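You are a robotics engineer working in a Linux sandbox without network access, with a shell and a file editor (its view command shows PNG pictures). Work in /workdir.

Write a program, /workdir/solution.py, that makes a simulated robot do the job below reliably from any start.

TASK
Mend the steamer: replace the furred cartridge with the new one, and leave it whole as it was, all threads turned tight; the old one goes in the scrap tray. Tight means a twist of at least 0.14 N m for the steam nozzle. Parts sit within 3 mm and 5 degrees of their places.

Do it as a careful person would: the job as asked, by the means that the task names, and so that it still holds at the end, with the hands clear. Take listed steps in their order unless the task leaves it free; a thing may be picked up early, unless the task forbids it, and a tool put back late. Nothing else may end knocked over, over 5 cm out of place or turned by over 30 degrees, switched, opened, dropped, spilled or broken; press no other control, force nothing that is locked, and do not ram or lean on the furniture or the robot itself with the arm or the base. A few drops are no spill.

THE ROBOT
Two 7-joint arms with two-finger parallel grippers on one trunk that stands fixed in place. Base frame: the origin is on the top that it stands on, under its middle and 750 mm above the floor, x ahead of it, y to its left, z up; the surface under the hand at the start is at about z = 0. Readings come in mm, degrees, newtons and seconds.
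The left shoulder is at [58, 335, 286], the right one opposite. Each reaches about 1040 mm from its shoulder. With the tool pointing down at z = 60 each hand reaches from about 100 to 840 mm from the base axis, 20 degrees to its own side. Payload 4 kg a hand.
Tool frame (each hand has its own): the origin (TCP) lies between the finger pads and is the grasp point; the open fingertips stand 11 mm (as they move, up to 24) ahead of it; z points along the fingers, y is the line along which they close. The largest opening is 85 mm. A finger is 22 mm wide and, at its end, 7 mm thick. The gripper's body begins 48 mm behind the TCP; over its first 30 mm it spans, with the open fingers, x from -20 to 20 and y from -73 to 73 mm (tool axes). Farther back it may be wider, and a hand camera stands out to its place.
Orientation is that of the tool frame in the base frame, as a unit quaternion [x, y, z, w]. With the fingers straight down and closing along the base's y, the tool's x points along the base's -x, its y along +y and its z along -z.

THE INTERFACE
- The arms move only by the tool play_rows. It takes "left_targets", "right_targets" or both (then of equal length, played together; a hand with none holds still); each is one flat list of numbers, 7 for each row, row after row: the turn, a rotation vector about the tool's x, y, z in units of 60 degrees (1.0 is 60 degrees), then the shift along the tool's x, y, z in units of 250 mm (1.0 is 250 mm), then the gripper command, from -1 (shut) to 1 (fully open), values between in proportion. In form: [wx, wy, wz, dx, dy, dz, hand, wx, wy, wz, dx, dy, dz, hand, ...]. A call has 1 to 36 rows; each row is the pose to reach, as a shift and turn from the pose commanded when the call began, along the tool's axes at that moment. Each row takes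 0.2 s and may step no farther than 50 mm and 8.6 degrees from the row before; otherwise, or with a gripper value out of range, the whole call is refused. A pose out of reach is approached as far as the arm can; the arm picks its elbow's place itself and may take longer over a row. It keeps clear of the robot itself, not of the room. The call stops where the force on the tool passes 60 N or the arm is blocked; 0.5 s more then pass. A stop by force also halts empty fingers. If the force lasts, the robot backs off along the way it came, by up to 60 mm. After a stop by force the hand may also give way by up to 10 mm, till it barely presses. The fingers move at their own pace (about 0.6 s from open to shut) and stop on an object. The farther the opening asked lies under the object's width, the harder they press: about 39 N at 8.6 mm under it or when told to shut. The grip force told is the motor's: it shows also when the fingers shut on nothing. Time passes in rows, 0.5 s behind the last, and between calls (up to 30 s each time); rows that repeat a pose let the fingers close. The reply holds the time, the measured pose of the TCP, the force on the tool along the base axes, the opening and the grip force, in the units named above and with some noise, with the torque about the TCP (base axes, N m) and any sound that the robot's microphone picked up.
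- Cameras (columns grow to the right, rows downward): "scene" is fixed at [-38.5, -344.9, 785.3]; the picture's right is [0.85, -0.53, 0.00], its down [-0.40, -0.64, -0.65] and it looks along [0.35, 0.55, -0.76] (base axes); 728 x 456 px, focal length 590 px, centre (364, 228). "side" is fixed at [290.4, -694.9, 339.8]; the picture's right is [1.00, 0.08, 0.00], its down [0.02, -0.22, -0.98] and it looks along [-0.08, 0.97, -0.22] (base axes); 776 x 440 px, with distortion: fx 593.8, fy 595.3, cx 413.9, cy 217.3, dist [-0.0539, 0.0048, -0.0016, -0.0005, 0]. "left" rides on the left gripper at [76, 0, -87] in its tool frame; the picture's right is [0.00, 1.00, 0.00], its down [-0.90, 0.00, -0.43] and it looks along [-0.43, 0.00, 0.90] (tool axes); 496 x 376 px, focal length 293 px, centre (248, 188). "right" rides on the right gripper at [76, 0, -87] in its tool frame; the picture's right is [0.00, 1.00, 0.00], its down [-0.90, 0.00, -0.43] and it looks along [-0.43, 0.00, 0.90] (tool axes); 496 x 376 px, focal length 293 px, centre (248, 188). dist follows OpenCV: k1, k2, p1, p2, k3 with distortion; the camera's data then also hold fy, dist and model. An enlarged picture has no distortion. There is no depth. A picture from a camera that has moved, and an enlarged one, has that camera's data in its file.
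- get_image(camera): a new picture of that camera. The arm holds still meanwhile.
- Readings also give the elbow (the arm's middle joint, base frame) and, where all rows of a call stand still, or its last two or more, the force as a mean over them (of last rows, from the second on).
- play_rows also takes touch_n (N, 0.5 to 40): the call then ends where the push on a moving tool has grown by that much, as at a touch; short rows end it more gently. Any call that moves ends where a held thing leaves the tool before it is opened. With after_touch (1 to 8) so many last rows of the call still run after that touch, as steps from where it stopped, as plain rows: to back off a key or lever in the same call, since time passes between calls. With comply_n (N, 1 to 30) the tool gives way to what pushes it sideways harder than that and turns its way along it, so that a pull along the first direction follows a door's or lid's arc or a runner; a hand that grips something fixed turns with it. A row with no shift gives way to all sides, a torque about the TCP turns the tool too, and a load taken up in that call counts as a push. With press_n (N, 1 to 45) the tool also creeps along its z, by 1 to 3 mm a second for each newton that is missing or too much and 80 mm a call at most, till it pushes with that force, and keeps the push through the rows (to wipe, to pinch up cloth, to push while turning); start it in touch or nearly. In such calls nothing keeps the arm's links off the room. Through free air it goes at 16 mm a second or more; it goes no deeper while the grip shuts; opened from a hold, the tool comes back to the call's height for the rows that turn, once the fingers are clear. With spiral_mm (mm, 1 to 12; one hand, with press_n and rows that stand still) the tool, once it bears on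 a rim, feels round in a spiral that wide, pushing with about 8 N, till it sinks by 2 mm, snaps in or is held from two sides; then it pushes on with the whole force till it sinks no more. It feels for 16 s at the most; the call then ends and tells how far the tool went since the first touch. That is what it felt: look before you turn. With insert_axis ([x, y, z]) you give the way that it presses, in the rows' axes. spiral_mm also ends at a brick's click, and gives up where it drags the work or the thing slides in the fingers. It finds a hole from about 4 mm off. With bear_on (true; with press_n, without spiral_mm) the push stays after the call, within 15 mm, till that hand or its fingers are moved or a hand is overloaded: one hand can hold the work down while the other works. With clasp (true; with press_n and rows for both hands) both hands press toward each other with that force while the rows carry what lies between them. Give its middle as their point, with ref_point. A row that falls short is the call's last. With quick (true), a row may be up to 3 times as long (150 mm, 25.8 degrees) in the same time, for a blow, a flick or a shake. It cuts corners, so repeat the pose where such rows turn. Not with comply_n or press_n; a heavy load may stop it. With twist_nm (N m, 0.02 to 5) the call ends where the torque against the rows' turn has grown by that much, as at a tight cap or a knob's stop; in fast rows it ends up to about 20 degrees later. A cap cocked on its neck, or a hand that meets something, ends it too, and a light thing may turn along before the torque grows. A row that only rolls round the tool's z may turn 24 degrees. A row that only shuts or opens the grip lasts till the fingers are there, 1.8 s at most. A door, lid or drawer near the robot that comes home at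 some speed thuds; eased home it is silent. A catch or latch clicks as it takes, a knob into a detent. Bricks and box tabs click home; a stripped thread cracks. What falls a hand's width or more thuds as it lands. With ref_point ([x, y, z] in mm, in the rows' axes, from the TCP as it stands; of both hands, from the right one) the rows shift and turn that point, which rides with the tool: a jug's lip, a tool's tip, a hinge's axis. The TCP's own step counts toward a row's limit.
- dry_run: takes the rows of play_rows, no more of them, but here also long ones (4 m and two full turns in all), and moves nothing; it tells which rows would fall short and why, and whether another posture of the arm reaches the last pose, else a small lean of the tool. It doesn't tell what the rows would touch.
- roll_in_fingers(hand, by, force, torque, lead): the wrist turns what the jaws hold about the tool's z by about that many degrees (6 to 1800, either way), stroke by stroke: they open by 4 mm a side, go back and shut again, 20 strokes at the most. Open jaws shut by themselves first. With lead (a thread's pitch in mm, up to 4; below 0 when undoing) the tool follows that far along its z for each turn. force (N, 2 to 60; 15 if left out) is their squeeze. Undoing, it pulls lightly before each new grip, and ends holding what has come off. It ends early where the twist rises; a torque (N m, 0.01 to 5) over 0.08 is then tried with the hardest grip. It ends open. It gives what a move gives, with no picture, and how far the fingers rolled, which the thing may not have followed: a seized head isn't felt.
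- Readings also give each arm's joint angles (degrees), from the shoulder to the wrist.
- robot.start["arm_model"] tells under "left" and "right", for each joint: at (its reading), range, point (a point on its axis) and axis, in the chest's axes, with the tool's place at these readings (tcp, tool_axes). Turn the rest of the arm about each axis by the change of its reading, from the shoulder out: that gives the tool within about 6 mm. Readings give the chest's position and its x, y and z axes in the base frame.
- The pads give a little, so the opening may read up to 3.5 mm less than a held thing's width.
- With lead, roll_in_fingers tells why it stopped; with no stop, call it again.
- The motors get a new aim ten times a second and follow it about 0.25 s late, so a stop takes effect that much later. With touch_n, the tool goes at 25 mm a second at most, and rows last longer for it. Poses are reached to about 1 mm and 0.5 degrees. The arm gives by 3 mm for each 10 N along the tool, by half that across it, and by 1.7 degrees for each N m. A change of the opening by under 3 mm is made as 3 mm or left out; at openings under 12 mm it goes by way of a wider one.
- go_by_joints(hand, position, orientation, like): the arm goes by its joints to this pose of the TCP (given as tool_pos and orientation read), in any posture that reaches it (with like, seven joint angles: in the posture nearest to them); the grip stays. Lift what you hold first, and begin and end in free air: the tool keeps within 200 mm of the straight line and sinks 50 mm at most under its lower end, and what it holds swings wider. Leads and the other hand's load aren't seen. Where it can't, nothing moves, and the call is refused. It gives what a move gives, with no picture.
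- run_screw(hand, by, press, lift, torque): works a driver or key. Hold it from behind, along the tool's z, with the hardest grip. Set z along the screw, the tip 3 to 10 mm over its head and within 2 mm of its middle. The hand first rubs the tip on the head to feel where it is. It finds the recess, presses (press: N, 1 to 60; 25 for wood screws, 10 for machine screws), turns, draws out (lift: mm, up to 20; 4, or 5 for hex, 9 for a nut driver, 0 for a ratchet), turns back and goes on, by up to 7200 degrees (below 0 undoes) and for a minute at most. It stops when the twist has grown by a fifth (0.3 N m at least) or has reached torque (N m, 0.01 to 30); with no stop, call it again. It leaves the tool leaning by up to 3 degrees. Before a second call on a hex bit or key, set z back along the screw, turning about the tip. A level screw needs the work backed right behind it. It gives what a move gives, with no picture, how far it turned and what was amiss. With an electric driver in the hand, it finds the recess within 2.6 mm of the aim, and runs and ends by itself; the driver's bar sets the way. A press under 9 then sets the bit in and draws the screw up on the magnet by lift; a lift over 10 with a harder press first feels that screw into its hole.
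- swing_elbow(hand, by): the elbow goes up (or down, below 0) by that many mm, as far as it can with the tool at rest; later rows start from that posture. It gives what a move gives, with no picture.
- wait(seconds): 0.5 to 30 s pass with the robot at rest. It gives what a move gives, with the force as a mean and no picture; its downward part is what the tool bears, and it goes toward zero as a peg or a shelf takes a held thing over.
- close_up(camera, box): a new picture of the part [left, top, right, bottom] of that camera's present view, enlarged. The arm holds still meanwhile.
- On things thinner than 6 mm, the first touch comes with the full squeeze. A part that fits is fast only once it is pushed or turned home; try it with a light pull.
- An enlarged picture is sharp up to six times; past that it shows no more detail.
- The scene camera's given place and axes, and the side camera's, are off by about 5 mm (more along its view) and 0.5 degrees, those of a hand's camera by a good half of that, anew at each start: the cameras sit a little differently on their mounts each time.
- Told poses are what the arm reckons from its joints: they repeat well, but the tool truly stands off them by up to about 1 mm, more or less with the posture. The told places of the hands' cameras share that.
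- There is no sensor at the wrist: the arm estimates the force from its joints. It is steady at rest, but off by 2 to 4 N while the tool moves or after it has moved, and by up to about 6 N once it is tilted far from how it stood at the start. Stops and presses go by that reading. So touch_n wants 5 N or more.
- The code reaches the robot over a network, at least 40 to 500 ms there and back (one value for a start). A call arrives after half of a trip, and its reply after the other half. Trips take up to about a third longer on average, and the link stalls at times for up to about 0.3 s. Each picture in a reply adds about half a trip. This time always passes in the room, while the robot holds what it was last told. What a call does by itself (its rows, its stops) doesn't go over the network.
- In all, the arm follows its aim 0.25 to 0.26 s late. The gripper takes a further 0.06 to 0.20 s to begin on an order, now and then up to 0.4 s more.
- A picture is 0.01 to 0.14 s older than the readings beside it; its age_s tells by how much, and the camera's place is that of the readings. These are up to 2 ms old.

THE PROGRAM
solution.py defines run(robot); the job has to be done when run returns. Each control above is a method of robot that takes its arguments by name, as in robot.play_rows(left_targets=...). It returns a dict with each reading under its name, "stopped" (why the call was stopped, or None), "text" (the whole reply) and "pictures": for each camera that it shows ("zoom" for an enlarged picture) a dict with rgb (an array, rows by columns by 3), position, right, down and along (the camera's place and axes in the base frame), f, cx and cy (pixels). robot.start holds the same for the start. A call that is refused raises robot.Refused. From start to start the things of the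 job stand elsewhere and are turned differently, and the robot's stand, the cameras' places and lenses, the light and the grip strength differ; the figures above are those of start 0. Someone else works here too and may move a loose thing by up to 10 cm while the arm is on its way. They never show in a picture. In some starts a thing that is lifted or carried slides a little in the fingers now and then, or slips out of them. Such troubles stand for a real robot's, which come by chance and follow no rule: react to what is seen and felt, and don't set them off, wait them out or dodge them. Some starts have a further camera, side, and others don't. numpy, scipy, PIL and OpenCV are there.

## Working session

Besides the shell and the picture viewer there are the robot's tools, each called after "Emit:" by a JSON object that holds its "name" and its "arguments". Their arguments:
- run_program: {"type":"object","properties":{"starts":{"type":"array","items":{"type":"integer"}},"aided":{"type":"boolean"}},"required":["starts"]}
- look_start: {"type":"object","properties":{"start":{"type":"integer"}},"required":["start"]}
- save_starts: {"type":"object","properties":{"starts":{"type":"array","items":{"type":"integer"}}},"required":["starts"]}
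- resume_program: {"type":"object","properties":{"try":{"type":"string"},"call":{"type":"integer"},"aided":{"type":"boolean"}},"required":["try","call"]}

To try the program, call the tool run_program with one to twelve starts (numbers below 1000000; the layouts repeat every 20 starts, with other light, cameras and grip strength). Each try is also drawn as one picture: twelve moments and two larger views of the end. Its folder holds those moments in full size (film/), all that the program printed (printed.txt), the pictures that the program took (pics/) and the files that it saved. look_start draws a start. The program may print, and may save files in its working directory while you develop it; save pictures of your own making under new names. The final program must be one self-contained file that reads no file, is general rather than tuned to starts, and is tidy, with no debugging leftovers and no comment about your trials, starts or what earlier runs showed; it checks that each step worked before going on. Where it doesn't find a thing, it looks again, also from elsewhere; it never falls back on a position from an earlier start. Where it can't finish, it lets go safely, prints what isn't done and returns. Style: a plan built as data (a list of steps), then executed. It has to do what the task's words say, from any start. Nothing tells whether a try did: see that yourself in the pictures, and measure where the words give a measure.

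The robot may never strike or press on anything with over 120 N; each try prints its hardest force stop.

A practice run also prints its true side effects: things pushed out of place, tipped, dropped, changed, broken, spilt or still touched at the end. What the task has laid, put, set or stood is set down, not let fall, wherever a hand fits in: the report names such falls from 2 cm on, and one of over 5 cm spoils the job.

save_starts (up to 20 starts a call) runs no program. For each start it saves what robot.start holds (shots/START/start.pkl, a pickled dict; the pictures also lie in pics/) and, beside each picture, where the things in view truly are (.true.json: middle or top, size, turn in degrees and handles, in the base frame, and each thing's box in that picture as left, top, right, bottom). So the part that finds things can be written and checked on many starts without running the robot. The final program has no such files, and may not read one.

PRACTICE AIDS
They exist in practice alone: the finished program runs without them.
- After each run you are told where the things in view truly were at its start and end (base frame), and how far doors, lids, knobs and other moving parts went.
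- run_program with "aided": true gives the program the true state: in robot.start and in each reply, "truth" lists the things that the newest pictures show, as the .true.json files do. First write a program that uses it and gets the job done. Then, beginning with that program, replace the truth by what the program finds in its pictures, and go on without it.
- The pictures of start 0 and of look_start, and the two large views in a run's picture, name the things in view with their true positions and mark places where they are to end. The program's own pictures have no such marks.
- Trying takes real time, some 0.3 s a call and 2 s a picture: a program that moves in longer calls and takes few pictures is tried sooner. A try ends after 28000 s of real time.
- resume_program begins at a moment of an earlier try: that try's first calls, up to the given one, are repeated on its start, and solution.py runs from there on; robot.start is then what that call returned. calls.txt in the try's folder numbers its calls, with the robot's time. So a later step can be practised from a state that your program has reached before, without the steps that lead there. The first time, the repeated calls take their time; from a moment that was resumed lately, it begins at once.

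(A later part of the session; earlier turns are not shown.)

```bash
cd /workdir/dev; ls; cat build.sh; wc -l p1.py p2_view.py p3.py p4.py p5.py 2>/dev/null; ls ../runs | tail -5
```

```text
build.sh
devtail.py
e1.py
e2.py
e3.py
e4.py
e5.py
ed.py
hd.py
i1.py
i2.py
i3.py
i4.py
i5.py
inj.py
lg.sh
mk.sh
mont.py
off.py
p1_geometry.py
p2_view.py
p2_vision.py
p3_find.py
p4_arm.py
p5_job.py
pr.sh
sm.py
t1.py
t2.py
t3.py
t30.py
t31.py
t32.py
t33.py
t34.py
t35.py
t36.py
t37.py
t38.py
t39.py
t4.py
t40.py
t41.py
t42.py
t43.py
t44.py
t45.py
t46.py
t47.py
t48.py
t49.py
t5.py
t50.py
t51.py
t52.py
t53.py
t54.py
t55.py
t56.py
t57.py
t58.py
t59.py
t6.py
t60.py
t61.py
t62.py
t63.py
t64.py
t7.py
t8.py
t9.py
toss.py
tw.py
x.py
x1.py
x2.py
x9.py
xlib.py
#!/bin/bash
# build.sh [dev] [extra.py]
cd /workdir/dev
cat p1_geometry.py p2_view.py p3_find.py p4_arm.py p5_job.py > ../solution.py
[ "$1" = dev ] && cat devtail.py >> ../solution.py
[ -n "$2" ] && cat "$2" >> ../solution.py
python3 -m pyflakes ../solution.py 2>/dev/null | grep -v redefinition; python3 -c "import ast;ast.parse(open('../solution.py').read())"; wc -l ../solution.py
 173 p2_view.py
 173 total
037_start86
037_start89
037_start94
037_start96
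037_start97
```

```bash
cd /workdir/dev; cat p1_geometry.py p2_view.py
```

```text
"""Mends the steamer: dome off, nozzle off, cartridge changed, nozzle tight, dome on.

Lengths are in mm, angles in degrees, forces in N and torques in N m.
"""

import contextlib
import itertools
import re
from collections import namedtuple

import cv2
import numpy as np
from scipy import ndimage
from scipy.optimize import least_squares
from scipy.spatial import cKDTree
from scipy.spatial.transform import Rotation

# ---------------------------------------------------------------- geometry

UP = np.array([0.0, 0.0, 1.0])


def unit(vector):
    return np.asarray(vector, float) / max(np.linalg.norm(vector), 1e-12)


def wrapped(angle):
    return (angle + 180) % 360 - 180


def turn(vector):
    """The rotation matrix of a rotation vector."""
    return Rotation.from_rotvec(np.asarray(vector, float), degrees=True).as_matrix()


def turn_between(axes, other):
    """The rotation vector, in the first axes, that leads to the other axes."""
    return Rotation.from_matrix(axes.T @ other).as_rotvec(degrees=True)


def angle_between(a, b):
    return float(np.degrees(np.arccos(np.clip(unit(a) @ unit(b), -1, 1))))


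def swing(a, b):
    """The shortest rotation vector that takes one direction to another."""
    return unit(np.cross(a, b)) * angle_between(a, b)


def level(bearing):
    """The level direction with this bearing."""
    return turn(bearing * UP)[:, 0]


def bearing_of(direction):
    return float(np.degrees(np.arctan2(direction[1], direction[0])))


def tool_axes(yaw, lean=(0, 0, 0)):
    """Fingers down and then leant; at yaw 0 the camera is on the side of the robot."""
    return turn(lean) @ turn(yaw * UP) @ np.diag([-1.0, 1.0, -1.0])


def finger_axes(fingers, closing):
    """The tool's axes with the fingers pointing, and closing, in these directions."""
    return np.column_stack([np.cross(closing, fingers), closing, fingers])


def yaw_and_lean(axes):
    lean = swing(-UP, axes[:, 2])
    return bearing_of(turn(-lean) @ -axes[:, 0]), lean


def axes_round(axis):
    """Right-handed axes whose third one is the given direction."""
    side = unit(np.cross([0, 1, 0] if abs(axis[1]) < 0.9 else [1, 0, 0], axis))
    return np.column_stack([side, np.cross(axis, side), axis])


def at_height(point, z):
    return np.array([point[0], point[1], z], float)


def apart(a, b):
    """The distance of two points as seen from above."""
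    return float(np.hypot(a[0] - b[0], a[1] - b[1]))


def circles(rings, count=72):
    """Points on circles round the z axis, each given by its radius and height."""
    angles = np.linspace(0, 2 * np.pi, count, endpoint=False)
    return np.vstack([np.column_stack([r * np.cos(angles), r * np.sin(angles), [h] * count])
                      for r, h in rings])


def corners(box):
    return np.array(list(itertools.product(*np.transpose(box))))


class Pose:
    """Where a round part is: the middle of its foot and the way its top points."""

    def __init__(self, foot, axis=UP):
        self.foot, self.axis = np.array(foot, float), unit(axis)

    @property
    def tilt(self):
        return angle_between(self.axis, UP)

    def at(self, height):
        return self.foot + height * self.axis

    def place(self, points):
        """Points of the part's own frame, where they are with the part in this pose."""
        return self.foot + points @ axes_round(self.axis).T

    def moved(self, position, axes):
        return Pose(position + axes @ self.foot, axes @ self.axis)

    def seen_from(self, position, axes):
        return Pose(axes.T @ (self.foot - position), axes.T @ self.axis)

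    def near(self, other, height, distance, angle):
        """Whether the point at a height, and the axis, are nearly those of another pose."""
        return (np.linalg.norm(self.at(height) - other.at(height)) < distance
                and angle_between(self.axis, other.axis) < angle)

    def flipped(self, length):
        return Pose(self.at(length), -self.axis)


# ---------------------------------------------------------------- pictures

class View:
    """A picture, its camera, and the colour measures that tell the parts apart."""

    def __init__(self, picture, mount):
        self.rgb = cv2.GaussianBlur(picture["rgb"].astype(np.float32), (0, 0), 0.9)
        self.told_position = np.array(picture["position"], float)
        told = np.column_stack([picture["right"], picture["down"], picture["along"]])
        self.told_axes = Rotation.from_matrix(told).as_matrix()
        self.focal = float(picture["f"])
        self.centre = np.array([picture["cx"], picture["cy"]], float) - 0.5
        self.size = np.array(self.rgb.shape[1::-1])
        self.blocked = np.zeros(self.rgb.shape[:2], np.uint8)
        self.known_dots = {}
        red, green, blue = np.moveaxis(self.rgb, -1, 0)
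        total = red + green + blue + 24
        blueness = (blue - red) / total
        self.measures = {"dark": -0.5 * np.log(total),
                         "blue": 0.15 * np.tanh((blueness - np.median(blueness)) / 0.15),
                         "yellow": (np.minimum(red, green) - blue) / total,
                         "red": (red - np.maximum(green, blue)) / total}
        self.correct(mount)

    def correct(self, mount):
        """Applies the shift and turn by which the camera sits off its told place."""
        self.position = self.told_position + self.told_axes @ mount[:3]
        self.axes = self.told_axes @ turn(mount[3:])

    def project(self, points):
        local = (np.asarray(points) - self.position) @ self.axes
        return self.centre + self.focal * local[..., :2] / np.maximum(local[..., 2:], 1.0)

    def on_level(self, pixels, z):
        flat = (np.asarray(pixels, float) - self.centre) / self.focal
        ray = np.concatenate([flat, np.ones_like(flat[..., :1])], -1) @ self.axes.T
        return self.position + ray * (z - self.position[2]) / np.minimum(ray[..., 2:], -1e-3)

    def scale(self, point):
        """Pixels to the mm at a point."""
        return self.focal / max(float((point - self.position) @ self.axes[:, 2]), 1.0)

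    def hull(self, points):
        """Those points that make up the silhouette of them all, and their pixels."""
        pixels = self.project(points).astype(np.float32)
        order = cv2.convexHull(pixels, returnPoints=False).ravel()
        return points[order], pixels[order]

    def block(self, points):
        """Leaves out of account what the convex body of these points covers."""
        outline = np.clip(self.hull(points)[1], -20000, 20000)
        cv2.fillConvexPoly(self.blocked, np.round(outline).astype(np.int32), 1)

    def shows(self, points):
        pixels = self.project(points)
        inside = ((pixels >= 4) & (pixels < self.size - 5)).all(-1)
        return inside & (self.sample(self.blocked, pixels, order=0) == 0)

    def dots(self, size):
        """The middles of the spots that are darker than all that lies this far round them."""
        if size not in self.known_dots:
            dark = cv2.GaussianBlur(self.measures["dark"], (0, 0), size / 7)
            ring = cv2.circle(np.zeros((2 * size + 1,) * 2, np.uint8), (size, size), size, 1)
            depth = dark - cv2.dilate(dark, ring) - 0.025
            labels, count = ndimage.label((depth > 0) & (self.blocked == 0))
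            middles = ndimage.center_of_mass(depth, labels, range(1, count + 1))
            self.known_dots[size] = np.reshape(middles, (-1, 2))[:, ::-1]
        return self.known_dots[size]

    @staticmethod
    def sample(image, pixels, order=1):
        where = [pixels[..., 1], pixels[..., 0]]
        return ndimage.map_coordinates(image, where, order=order, mode="nearest")


Match = namedtuple("Match", "points normals pixels expected")
NO_MATCH = Match(np.zeros((0, 3)), np.zeros((0, 2)), np.zeros((0, 2)), 25)


class Shape:
    """A convex round body, as (radius, height) rings, and the measure it stands out in.

    Between the two heights called striped its silhouette cannot be trusted.
    It shows only to a camera whose angle off the part's axis lies within shown_at.
    """

    def __init__(self, measure, contrast, rings, striped=(0, 0), shown_at=(0, 180)):
        self.measure, self.contrast, self.points = measure, contrast, circles(rings)
        self.striped, self.shown_at = striped, shown_at
        self.radius = max(radius for radius, _ in rings)
        self.middle = 0.5 * (rings[0][1] + rings[-1][1])

    def faces(self, view, pose):
        angle = angle_between(view.position - pose.at(self.middle), pose.axis)
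        return self.shown_at[0] <= angle <= self.shown_at[1]

    def outline(self, view, pose, count=90):
        """Points spread along the silhouette, with its outward normals in the picture."""
        points, pixels = view.hull(pose.place(self.points))
        sides = np.roll(pixels, -1, 0) - pixels
        lengths = np.linalg.norm(sides, axis=1) + 1e-9
        ends = np.cumsum(lengths)
        along = (np.arange(count) + 0.5) / count * ends[-1]
        side = np.searchsorted(ends, along)
        share = (1 - (ends[side] - along) / lengths[side])[:, None]
        spread = points[side] * (1 - share) + np.roll(points, -1, 0)[side] * share
        normals = sides[side][:, ::-1] * [1, -1] / lengths[side, None]
        outward = np.sign(((pixels[side] - pixels.mean(0)) * normals).sum(1))
        return spread, normals * outward[:, None]

    def match(self, view, pose, reach):
        """Pairs points of the silhouette with the edges within reach of them."""
        points, normals = self.outline(view, pose)
        heights = (points - pose.foot) @ pose.axis
        shown = view.shows(points) & ((heights <= self.striped[0]) | (heights >= self.striped[1]))
        points, normals = points[shown], normals[shown]
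        span = int(np.clip(reach * view.scale(pose.at(self.middle)), 3, 60))
        steps = np.arange(-span - 2, span + 3)
        pixels = view.project(points)
        values = view.sample(view.measures[self.measure],
                             pixels[:, None] + steps[:, None] * normals[:, None])
        drop = 0.5 * (values[:, :-4] + values[:, 1:-3] - values[:, 3:-1] - values[:, 4:])
        drop *= 1 - 0.3 * (steps[2:-2] / span) ** 2
        best = np.clip(drop.argmax(1), 1, 2 * span - 1)
        before, peak, after = (drop[np.arange(len(best)), best + step] for step in (-1, 0, 1))
        shift = best - span + 0.5 * (after - before) / np.maximum(2 * peak - before - after, 1e-6)
        found = (peak > 0.5 * self.contrast) & (peak >= before) & (peak >= after)
        edges = pixels + shift[:, None] * normals
        return Match(points[found], normals[found], edges[found], max(len(points), 30))


class Solid(Shape):
    """A shape whose middle stands out too, which tells it from a ring of the same colour."""

    def match(self, view, pose, reach):
        outline = view.project(self.outline(view, pose)[0])
        middle, measure = outline.mean(0), view.measures[self.measure]
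        inner, outer = (np.median(view.sample(measure, middle + share * (outline - middle)))
                        for share in (0.35, 1.3))
        return super().match(view, pose, reach) if inner > outer + self.contrast else NO_MATCH


class Holes:
    """Circles of small dark holes in a ball round the foot, as (radius, height, number)."""

    def __init__(self, rings, steps=180):
        self.points = circles([ring[:2] for ring in rings], steps)
        self.shares = np.repeat([ring[2] / steps for ring in rings], steps)

    @staticmethod
    def faces(view, pose):
        return True

    def match(self, view, pose, reach):
        """Pairs the dots in the picture with the nearest points of the circles."""
        points = pose.place(self.points)
        outward, sight = points - pose.foot, view.position - points
        facing = (outward * sight).sum(1) > 0.25 * np.linalg.norm(
            outward, axis=1) * np.linalg.norm(sight, axis=1)
        shown = facing & view.shows(points)
        scale = view.scale(pose.at(50))
        dots = view.dots(int(np.clip(3.6 * scale + 1.5, 2, 25)))
        if not shown.any():
            return NO_MATCH
        gaps, nearest = cKDTree(view.project(points[shown])).query(dots)
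        near = gaps < (reach + 1) * scale
        points = points[shown][nearest[near]]
        along = view.project(points + 0.01 * np.cross(pose.axis, points - pose.foot))
        along -= view.project(points)
        normals = along[:, ::-1] * [1, -1] / np.linalg.norm(along, axis=1)[:, None]
        return Match(points, normals, dots[near], max(self.shares[shown].sum(), 25))
```

```bash
cd /workdir/dev; cat p3_find.py
```

```text
# ---------------------------------------------------------------- the steamer's parts

class Part:
    """A part: how it looks, the room it takes, where it is held and where it belongs."""

    def __init__(self, name, shapes, profile, seat_z=0.0, grip_at=0.0, width=0.0,
                 tilts=(90, 55)):
        self.name, self.shapes, self.middle = name, shapes, shapes[0].middle
        self.radius, self.length = np.max(profile, axis=0)
        shares = np.arange(0, len(profile) - 0.9, 1 / 8)
        self.surface = circles(np.column_stack(
            [np.interp(shares, range(len(profile)), column) for column in zip(*profile)]), 48)
        self.seat_z = seat_z        # its foot over the table in the whole steamer
        self.grip_at = grip_at      # the grasp point over its foot
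        self.width = width          # between the fingers
        self.tilts = tilts          # how it may lie or lean when it does not stand


PLATE_Z, NECK_Z = 60.0, 72.0
NOZZLE_LOOSE_Z, THREAD_LEAD = 67.5, 3.0 / 360
TRAY_SIDES, TRAY_RIM_Z, TRAY_FLOOR_Z = (100.0, 120.0), 30.0, 4.0

NECK = Shape("yellow", 0.04, [(22.7, 63), (22.7, 70), (21.6, NECK_Z)])
KNOB = Shape("dark", 0.12, [(15.7, 84.5), (15.7, 85.3), (13.9, 103), (13.1, 105.1), (11, 106)])
DOME_HOLES = Holes([(38.6, 78.2, 12), (54.3, 69.2, 18), (67.4, 57, 22), (77.2, 40.5, 26)])
NOZZLE_BODY = Shape("dark", 0.08, [(26.5, 0), (27.6, 1.6), (27.6, 39.2), (25.8, 44.7), (5, 45.6)])
NOZZLE_TIP = Shape("yellow", 0.04, [(4.5, 46.5), (4.2, 52)], shown_at=(0, 88))
NOZZLE_MOUTH = Shape("dark", 0.06, [(23.5, 0), (23.5, 0.2)], shown_at=(125, 180))
CARTRIDGE_RINGS = [(16.1, 0), (17.1, 2.2), (17.1, 67.7), (15.5, 70)]
CARTRIDGE_PROFILE = [(17, 0), (17, 70), (0, 70)]

BASE = Part("base", [NECK], [(95, 0), (95, 52), (80, PLATE_Z), (23, PLATE_Z), (23, NECK_Z)])
DOME = Part("dome", [KNOB, DOME_HOLES], [(85.5, 0), (77, 41), (54, 70), (16, 86), (14, 106)],
            seat_z=52.0, grip_at=110.0, width=27.0, tilts=(22, 45))
NOZZLE = Part("nozzle", [NOZZLE_BODY, NOZZLE_TIP, NOZZLE_MOUTH], [(27.5, 0), (27.5, 43), (4, 51)],
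              seat_z=PLATE_Z, grip_at=34.0, width=54.5, tilts=(90, 55, 20))
OLD = Part("old cartridge", [Solid("yellow", 0.04, CARTRIDGE_RINGS)], CARTRIDGE_PROFILE,
           seat_z=27.0, grip_at=70.0, width=34.0)
NEW = Part("new cartridge", [Shape("blue", 0.05, CARTRIDGE_RINGS, striped=(5, 32))],
           CARTRIDGE_PROFILE, seat_z=27.0, grip_at=70.0, width=34.0)
CARTRIDGES = (OLD, NEW)


# ---------------------------------------------------------------- finding things

def leeway(shifts, turns=(0, 0, 0), axes=np.eye(3)):
    """How far a pose may be off along and about each of the axes, as rows for fit."""
    rows = np.diag([*shifts, *turns]) @ np.kron(np.eye(2), axes.T)
    return rows[rows.any(1)]


ON_LEVEL = leeway((20, 20, 0), (0, 0, 20))
UPRIGHT = leeway((20, 20, 20))
ANY_WAY = leeway((20, 20, 20), (20, 20, 20))


def fit(view, shapes, pose, freedom, reaches=(7, 4, 2, 1)):
    """Moves a pose till the shapes lie on what the view shows.

    Returns the pose and its quality: the share of the shapes that the view bears out.
    """
    start, pivot, amounts = pose, shapes[0].middle, np.zeros(len(freedom))
    facing = [shape for shape in shapes if shape.faces(view, pose)]

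    def posed(values):
        change = values @ freedom
        axis = turn(change[3:]) @ start.axis
        return Pose(start.at(pivot) + change[:3] - pivot * axis, axis)

    def misses(values):
        nudged = posed(values)
        moved = nudged.foot + (points - pose.foot) @ turn(swing(pose.axis, nudged.axis)).T
        return ((view.project(moved) - pixels) * normals).sum(1) / view.scale(pose.at(pivot))

    def cost(values, soft):
        off = misses(values)
        return np.append(np.sign(off) * soft * np.sqrt(np.log1p((off / soft) ** 2)), 0.3 * values)

    for reach in reaches:
        matches = [shape.match(view, pose, reach) for shape in facing]
        points, normals, pixels = (np.vstack(column) for column in list(zip(*matches))[:3])
        if len(points) < 15:
            return pose, 0.0
        amounts = least_squares(cost, amounts, args=[0.2 * reach], max_nfev=12, ftol=1e-3).x
        left_over, pose = misses(amounts), posed(amounts)
    borne_out = np.abs(left_over) < max(0.7, 0.8 / view.scale(pose.at(pivot)))
    groups = np.split(borne_out, np.cumsum([len(match.points) for match in matches])[:-1])
    shares = [min(group.sum() / match.expected, 1) for group, match in zip(groups, matches)]
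    trust = 0.79 if len(facing) == 1 < len(shapes) else 1   # a bare outline has no way up
    return pose, trust * float(np.mean(shares) + np.min(shares)) / 2


def best(fits):
    return max(fits, key=lambda entry: entry[1])


def blobs(view, measure, contrast):
    """The convex outlines of the patches that stand out in a measure, at several levels."""
    if view.blocked.all():
        return
    values = np.where(view.blocked > 0, -np.inf, view.measures[measure])
    lowest, highest = np.percentile(values[view.blocked == 0], [50, 99.95])
    for threshold in np.linspace(lowest + contrast, max(highest, lowest + contrast), 8)[:-1]:
        mask = cv2.morphologyEx((values > threshold).astype(np.uint8), cv2.MORPH_OPEN,
                                np.ones((3, 3), np.uint8))
        for contour in cv2.findContours(mask, cv2.RETR_LIST, cv2.CHAIN_APPROX_SIMPLE)[0]:
            if cv2.contourArea(contour) > 60:
                yield cv2.convexHull(contour)[:, 0].astype(np.float32)


def resting(view, part, shape, blob, z, axis):
    """The pose in which a part rests on a level, with a shape's middle behind that of a patch."""
    pose = Pose(np.zeros(3), axis)
    height = z + pose.at(shape.middle)[2] - pose.place(part.surface[::2])[:, 2].min()
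    return Pose(view.on_level(cv2.minAreaRect(blob)[0], height) - shape.middle * axis, axis)


def guesses(view, part, levels, any_way):
    """Poses of a part, on the given levels, that cover a patch of its colour; best first."""
    body, scored = part.shapes[0], []
    for blob, z in itertools.product(blobs(view, body.measure, body.contrast), levels):
        _, sides, angle = cv2.minAreaRect(
            view.on_level(blob, z + body.middle)[:, :2].astype(np.float32))
        if not 1.2 * body.radius < min(sides) < 3.2 * body.radius:
            continue
        ways = [(body, UP)]
        if any_way:
            ways += [(body, turn(tilt * level(angle + bearing)) @ UP)
                     for bearing in range(0, 360, 45) for tilt in part.tilts]
            ways += [(shape, -UP) for shape in part.shapes if shape in (NOZZLE_BODY, NOZZLE_MOUTH)]
        for shape, axis in ways:
            pose = resting(view, part, shape, blob, z, axis)
            model = view.hull(pose.place(shape.points[::4]))[1]
            both = cv2.intersectConvexConvex(blob, model)[0]
            scored.append((both / (cv2.contourArea(blob) + cv2.contourArea(model) - both), pose))
    kept = []
    for overlap, pose in sorted(scored, key=lambda entry: -entry[0]):
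        if overlap > 0.55 and not any(pose.near(other, body.middle, 8, 25) for other in kept):
            kept.append(pose)
    return kept


def spot(view, part, levels, freedom):
    """The pose of a part that a close view bears out best, and its quality."""
    found = (None, 0.0)
    for guess in guesses(view, part, levels, freedom is ANY_WAY)[:40]:
        guess = fit(view, part.shapes, guess, ON_LEVEL, reaches=(7, 3))[0]
        found = best([found, fit(view, part.shapes, guess, freedom, reaches=(3, 2, 1))])
        if found[1] > 0.85:
            break
    return found


def stripes_down(view, pose):
    """The new cartridge's pose, turned over if the white stripes show nearer to its top."""
    def blueness(heights):
        points = pose.place(circles([(NEW.radius, height) for height in heights]))
        outward = points - pose.foot - np.outer((points - pose.foot) @ pose.axis, pose.axis)
        sight = view.position - points
        facing = (outward * sight).sum(1) > 0.15 * NEW.radius * np.linalg.norm(sight, axis=1)
        seen = view.project(points[facing & view.shows(points)])
        return view.sample(view.measures["blue"], seen).mean() if len(seen) > 30 else np.nan

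    heights = np.arange(17, 28, 2)
    wrong = blueness(heights) > blueness(NEW.length - heights) + 0.015
    return pose.flipped(NEW.length) if wrong else pose


def spot_tray(view):
    """The corners of the red tray's rim, or None."""
    best, least = None, 22.0
    for blob in blobs(view, "red", 0.08):
        box = cv2.minAreaRect(view.on_level(blob, TRAY_RIM_Z)[:, :2].astype(np.float32))
        miss = np.abs(np.sort(box[1]) - TRAY_SIDES).max()
        if miss < least:
            best, least = np.array([at_height(xy, TRAY_RIM_Z) for xy in cv2.boxPoints(box)]), miss
    return best


class TableMap:
    """Where views have shown the table bare, and so the air before it empty.

    A sharp shadow looks like a thing, so it is mapped with several tolerances for edges.
    """

    TOLERANCES = (0.03, 0.05, 0.1, 0.15)
    CELL, ORIGIN, CELLS = 4.0, np.array([-100.0, -700.0]), (225, 350)
    PATCH, PASSAGE = 45.0, 18.0     # least radii of plain patches, and of what leads on from them

    def __init__(self):
        self.bare = {tolerance: np.zeros(self.CELLS, bool) for tolerance in self.TOLERANCES}
        self.hidden = []    # for each view: its eye, and how far each cell is from a bare one

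    def depth(self, cells):
        return self.CELL * ndimage.distance_transform_edt(cells)

    def sample(self, values, places):
        return View.sample(values, ((places[:, :2] - self.ORIGIN) / self.CELL)[:, ::-1])

    def add(self, view, known):
        """Takes in a view. What the known bodies, each given by points, cover is in no doubt."""
        grid = np.zeros((*self.CELLS, 3))
        grid[..., :2] = self.ORIGIN + self.CELL * np.moveaxis(np.indices(self.CELLS), 0, -1)
        colour = np.log(cv2.GaussianBlur(view.rgb, (0, 0), 1.0) + 8)
        slope, hue_slope = (np.linalg.norm(np.gradient(image, axis=(0, 1)), axis=0).max(-1)
                            for image in (colour, colour - colour.mean(-1, keepdims=True)))
        shown = view.shows(grid)
        for tolerance in self.TOLERANCES:
            edges = (slope > tolerance) | (hue_slope > 0.012 + tolerance / 15)
            edges = cv2.dilate(edges.astype(np.uint8), np.ones((3, 3), np.uint8))
            plain = shown & (view.sample(edges, view.project(grid), order=0) == 0)
            radii = self.depth(plain)
            middles = ndimage.binary_propagation(radii > self.PATCH, mask=radii > self.PASSAGE)
            bare = plain & (self.depth(~middles) <= self.PASSAGE)
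            self.bare[tolerance] |= bare
            if tolerance == self.TOLERANCES[1]:
                for points in known:
                    view.block(points)
                covered = view.shows(grid) != shown
                self.hidden.append((view.position, self.depth(~(bare | covered))))

    def room(self, places, tolerance):
        """How far each place on the table lies from all that is not bare."""
        return self.sample(self.depth(self.bare[tolerance]), places)

    def doubt(self, points):
        """How deep each point lies in space that no view has seen through."""
        return np.min([self.sample(depth, eye + (points - eye) * eye[2] / (eye[2] - points[:, 2:]))
                       for eye, depth in self.hidden], axis=0)


def camera_mount(sightings, height):
    """How the camera sits off its told place, from views of one point from several sides.

    Returns that mount, the point, and the most by which a view disagrees with them.
    """
    pixels = [view.project(point) for view, point in sightings]
    middle = at_height(np.mean([point for _, point in sightings], axis=0), height)
    spread = np.array([2, 2, 3, 0.3, 0.3, 0.3, 30, 30])

    def misses(values):
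        point, parts = middle + at_height(values[6:], 0), []
        for (view, _), pixel in zip(sightings, pixels):
            view.correct(values[:6])
            parts.append((view.project(point) - pixel) / view.scale(point))
        return np.concatenate(parts)

    values = least_squares(lambda v: np.append(misses(v) / 0.15, v / spread), np.zeros(8)).x
    return values[:6], middle + at_height(values[6:], 0), np.abs(misses(values)).max()
```

```bash
cd /workdir/dev; cat p4_arm.py
```

```text
# ---------------------------------------------------------------- the arms

FULL_OPENING = 85.0
PLAY = 11.0                     # between an open finger and the part that it is to take
TOUCH = 10.0
EASY_REACH = (270.0, 700.0)     # from the shoulder, as seen from above
HAND_BODY = np.array([[[-20, -73, -100], [20, 73, -48]],      # links
                      [[-46, -46, -320], [46, 46, -95]],      # wrist
                      [[40, -25, -120], [107, 25, -76]],      # camera
                      [[-62, -20, -120], [-38, 20, -78]],     # box opposite the camera
                      [[40, -30, -200], [85, 30, -160]]], float)


class Trouble(Exception):
    """Something is not as it should be; the step begins afresh."""


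def fingertips(opening):
    """How far the fingertips stand ahead of the grasp point."""
    return np.interp(opening, [0, 34, 54, FULL_OPENING], [24, 22.7, 19.6, 11])


def opening_for(width):
    return min(width + 2 * PLAY, FULL_OPENING)


def finger_boxes(opening, stroke=0.0):
    """The fingers and their way inward as boxes in the tool frame, each given by two corners."""
    half, tip = opening / 2, fingertips(opening)
    finger = np.array([[[-11, half - stroke, tip - 16], [11, half + 8, tip]],
                       [[-12, half, tip - 46], [12, half + 14, tip - 16]],
                       [[-20, half, tip - 75], [20, half + 33, tip - 46]]])
    return np.concatenate([finger, np.sort(finger * [1, -1, 1], axis=1)])


def hand_boxes(opening):
    return np.concatenate([finger_boxes(opening, stroke=PLAY), HAND_BODY])


def hand_corners(opening):
    return np.vstack([corners(box) for box in hand_boxes(opening)])


def clearance(position, axes, opening, points):
    """How near a hand in this pose comes to the points or the table."""
    boxes = hand_boxes(opening)
    local = (points[np.linalg.norm(points - position, axis=1) < 330] - position) @ axes
    gaps = np.maximum(np.maximum(boxes[:, :1] - local, local - boxes[:, 1:]), 0)
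    lowest = position[2] + (boxes * axes[2]).min(1).sum(1).min()
    return min(np.linalg.norm(gaps, axis=-1).min(initial=100.0), 2 * (lowest - 4))


class Link:
    """The robot, its latest readings and the sounds that it has heard."""

    def __init__(self, robot):
        self.robot, self.reading, self.sounds = robot, robot.start, []

    def call(self, control, **arguments):
        try:
            reply = getattr(self.robot, control)(**arguments)
        except self.robot.Refused as refusal:
            raise Trouble(f"{control} was refused: {refusal}") from refusal
        if "left_tool_pos" in reply:
            self.reading = reply
        self.sounds += re.findall(r"heard: (.*)", reply["text"])
        return reply


class Arm:
    """One arm: the pose it was last told, its camera and what it holds."""

    def __init__(self, link, name):
        self.link, self.name, self.side = link, name, 1 if name == "left" else -1
        joints = np.array(link.robot.start["arm_model"][name]["point"])
        self.shoulder = joints[1] + link.reading["chest position"]
        self.position, self.axes = self.measured()
        self.readings = 1   # how many readings the told pose is reckoned from
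        self.opening = FULL_OPENING
        self.held, self.hold = None, None
        self.mount, self.calibrated = np.zeros(6), False
        self.plain = View(link.robot.start["pictures"][name], self.mount)
        self.camera_at = self.axes.T @ (self.plain.position - self.position)
        self.camera_axes = self.axes.T @ self.plain.axes

    def read(self, name):
        return np.array(self.link.reading[f"{self.name}_{name}"], float)

    def measured(self):
        return self.read("tool_pos"), Rotation.from_quat(self.read("orientation")).as_matrix()

    @property
    def yaw(self):
        return yaw_and_lean(self.axes)[0]

    def easy_yaw(self, position):
        """The yaw at which the last joint is in the middle of its range."""
        return bearing_of(position - self.shoulder) + 180

    def strain(self, position):
        """How far a place lies outside the ring in which the arm works with ease."""
        reach = apart(position, self.shoulder)
        return abs(reach - np.clip(reach, *EASY_REACH))

    def hang(self, axes):
        """How far the fingers, or what they hold, reach below the grasp point."""
        points = [hand_corners(0), hand_corners(FULL_OPENING)]
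        if self.held:
            points.append(self.hold.place(self.held.surface))
        return -(np.vstack(points) @ axes[2]).min()

    def way(self, start, end, shares):
        """Points on the line between two places, which bows out where it passes the shoulder."""
        points = start + np.outer(shares, end - start)
        outward = (points - self.shoulder) * [1, 1, 0]
        reach = np.linalg.norm(outward, axis=1, keepdims=True)
        least = min(reach[0, 0], reach[-1, 0], 340) - 3
        return points + outward * np.maximum(least / reach - 1, 0)

    def path(self, start, position, axes, step, turn_step):
        """Poses from a start to a pose, turning the way that the last joint has room for."""
        (yaw, lean), (end_yaw, end_lean) = yaw_and_lean(start[1]), yaw_and_lean(axes)
        change = wrapped(end_yaw - yaw)
        roll = change - self.side * self.read("joint angles")[6] - wrapped(
            self.easy_yaw(position) - self.easy_yaw(self.position))
        if abs(roll) > 180 and abs(change) > 0.1:
            change -= 360 * np.sign(roll)
        legs = np.diff(self.way(start[0], position, np.linspace(0, 1, 41)), axis=0)
        count = int(1 + max(len(legs) * np.linalg.norm(legs, axis=1).max() / step,
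                            (abs(change) + np.linalg.norm(end_lean - lean)) / turn_step) - 1e-6)
        shares = np.linspace(0, 1, max(count, 1) + 1)
        return [(point, tool_axes(yaw + share * change, lean + share * (end_lean - lean)))
                for share, point in zip(shares, self.way(start[0], position, shares))][1:]

    def rows(self, poses):
        rows, last = [], np.zeros(3)
        for position, axes in poses:
            vector = turn_between(self.axes, axes)
            if vector @ last < 0 and np.linalg.norm(last) > 90:
                vector -= 360 * unit(vector)
            shift = self.axes.T @ (position - self.position)
            rows += [*vector / 60, *shift / 250, 2 * self.opening / FULL_OPENING - 1]
            last = vector
        return {f"{self.name}_targets": [float(value) for value in rows]}

    def reaches(self, position, axes, height, back):
        """Whether the arm can go across at a height and come to a pose along the tool's axis."""
        hover = position - back * axes[:, 2]
        start = (at_height(self.position, max(self.position[2], height)), self.axes)
        across = self.path(start, at_height(hover, max(hover[2], height)), axes, 80, 30)
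        rows = self.rows([start, *across, (hover, axes), (position, axes)])
        return "fall short" not in self.link.call("dry_run", **rows)["text"]

    def play(self, poses, **options):
        """Plays the poses as rows. Returns False if a touch or a twist ended them early."""
        size = 36 if np.linalg.norm(turn_between(self.axes, poses[0][1])) < 4.5 else 21
        for first in range(0, len(poses), size):
            chunk = poses[first:first + size]
            reply = self.link.call("play_rows", **self.rows(chunk), **options)
            self.position, self.axes = chunk[-1]
            short = "out of reach" in reply["text"]
            if reply["stopped"] or short or "press_n" in options:
                self.reckon(anew=True)
            elif (len(chunk) > 2 and (self.opening or self.held)
                  and np.linalg.norm(self.read("contact_force")) < 8):
                self.reckon(anew=np.linalg.norm(self.measured()[0] - self.position) > 3)
            if self.held and self.read("grip_width") < self.held.width - 12:
                part, self.held = self.held, None
                raise Trouble(f"the {part.name} has slipped out of the fingers")
            if reply["stopped"] and not options:
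                raise Trouble(f"the {self.name} arm was stopped: {reply['stopped']}")
            if reply["stopped"] or short:
                return False
        return True

    def reckon(self, anew):
        """Keeps the told pose a running mean of the readings, which wander round it."""
        position, axes = self.measured()
        self.readings = 1 if anew else min(self.readings + 1, 6)
        self.position = self.position + (position - self.position) / self.readings
        self.axes = self.axes @ turn(turn_between(self.axes, axes) / self.readings)

    def move(self, position, axes=None, step=30.0, **options):
        axes = self.axes if axes is None else axes
        poses = self.path((self.position, self.axes), position, axes, step, 8.0)
        return self.play(poses, **options)

    def go_by_joints(self, position, axes, like):
        self.link.call("go_by_joints", hand=self.name, like=like, position=position.tolist(),
                       orientation=Rotation.from_matrix(axes).as_quat().tolist())
        self.reckon(anew=True)

    def feel(self, position, step=5.0):
        """Goes straight to a place unless it meets something. Returns whether it got there.

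        The force reading drifts, so a touch counts only if it comes again at once.
        """
        while not self.move(position, step=step, touch_n=TOUCH):
            touched = self.position
            probe = touched + unit(position - touched) * min(7, np.linalg.norm(position - touched))
            if not self.move(probe, step=1.0, touch_n=TOUCH):
                return False
        return True

    def bear(self, force, **options):
        """Pushes along the tool's axis with a force, till the tool sinks no more."""
        for _ in range(8):
            before = self.position
            self.play([(self.position, self.axes)] * 10, press_n=force, **options)
            if options or (self.position - before) @ self.axes[:, 2] < 0.5:
                return

    def roll(self, angle, shift, step=22.0, **options):
        """Turns the tool about its own axis, anticlockwise as seen from behind it."""
        shares = np.linspace(0, 1, int(np.ceil(abs(angle) / step)) + 1)[1:]
        return self.play([(self.position + share * shift, self.axes @ turn(-share * angle * UP))
                          for share in shares], **options)

    def twist(self):
        """The torque against a clockwise turn, as seen from above."""
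        return self.read("wrist_torque")[2]

    def grip(self, opening):
        self.opening = opening
        self.play([(self.position, self.axes)])

    def shut_on(self, part, by_ends=False):
        self.grip(0.0)
        width = self.read("grip_width")
        expected, over = (part.length, 3.0) if by_ends else (part.width, 1.8)
        if not expected - 5 < width < expected + over:
            raise Trouble(f"the fingers shut to {width:.0f} mm, not on the {part.name}")

    def let_go(self):
        self.held = None
        self.grip(opening_for(self.read("grip_width")))

    def look(self, points=None, margin=15.0):
        """A picture from the hand's camera, enlarged round the points if there are any."""
        if points is None:
            picture = self.link.call("get_image", camera=self.name)["pictures"][self.name]
        else:
            box = self.box_round(points, margin)
            picture = self.link.call("close_up", camera=self.name, box=box)["pictures"]["zoom"]
        view = View(picture, self.mount)
        position, axes = self.measured()
        for box in finger_boxes(self.read("grip_width")):
            view.block(position + corners(box + [[-1], [1]]) @ axes.T)
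        return view

    def box_round(self, points, margin):
        position, axes = self.measured()
        plain = self.plain
        plain.position, plain.axes = position + axes @ self.camera_at, axes @ self.camera_axes
        pixels = np.clip(plain.project(points), 0, plain.size)
        span = np.ptp(pixels, axis=0) + 2 * margin * plain.scale(points.mean(0))
        size = plain.size * np.clip((span / plain.size).max(), 1 / 6, 1)
        corner = np.clip((pixels.min(0) + pixels.max(0) - size) / 2, 0, plain.size - size)
        return [int(value) for value in (*corner, *(corner + size))]

    def held_pose(self):
        return self.hold.moved(*self.measured())

    def holds_by_ends(self):
        return abs(self.hold.axis[1]) > 0.8

    def holds_truly(self):
        """Whether the held part lies along the tool's axis."""
        at_pads = self.hold.at(self.held.grip_at - 12)
        return angle_between(self.hold.axis, -UP) < 12 and abs(at_pads[0]) < 4

    def measure_hold(self):
        """Sees how the held part sits in the fingers, since it may have slid."""
        part, pose = self.held, self.held_pose()
        view = self.look(pose.place(part.surface))
        found, quality = fit(view, part.shapes, pose, leeway((0.1, 1, 5), (0.2,) * 3, self.axes))
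        for slide, slant in itertools.product((0, 8, 16), (0, 8, -8, 18, -18)):
            if quality < 0.85:
                rotation = turn(slant * self.axes[:, 1])
                start = pose.moved(self.position - rotation @ self.position, rotation)
                start.foot += slide * self.axes[:, 2]
                other = fit(view, part.shapes, start, leeway((5, 1, 5), (1, 6, 1), self.axes))
                if other[1] > quality + 0.1:
                    found, quality = other
        if quality > 0.4:
            self.hold = found.seen_from(*self.measured())
```

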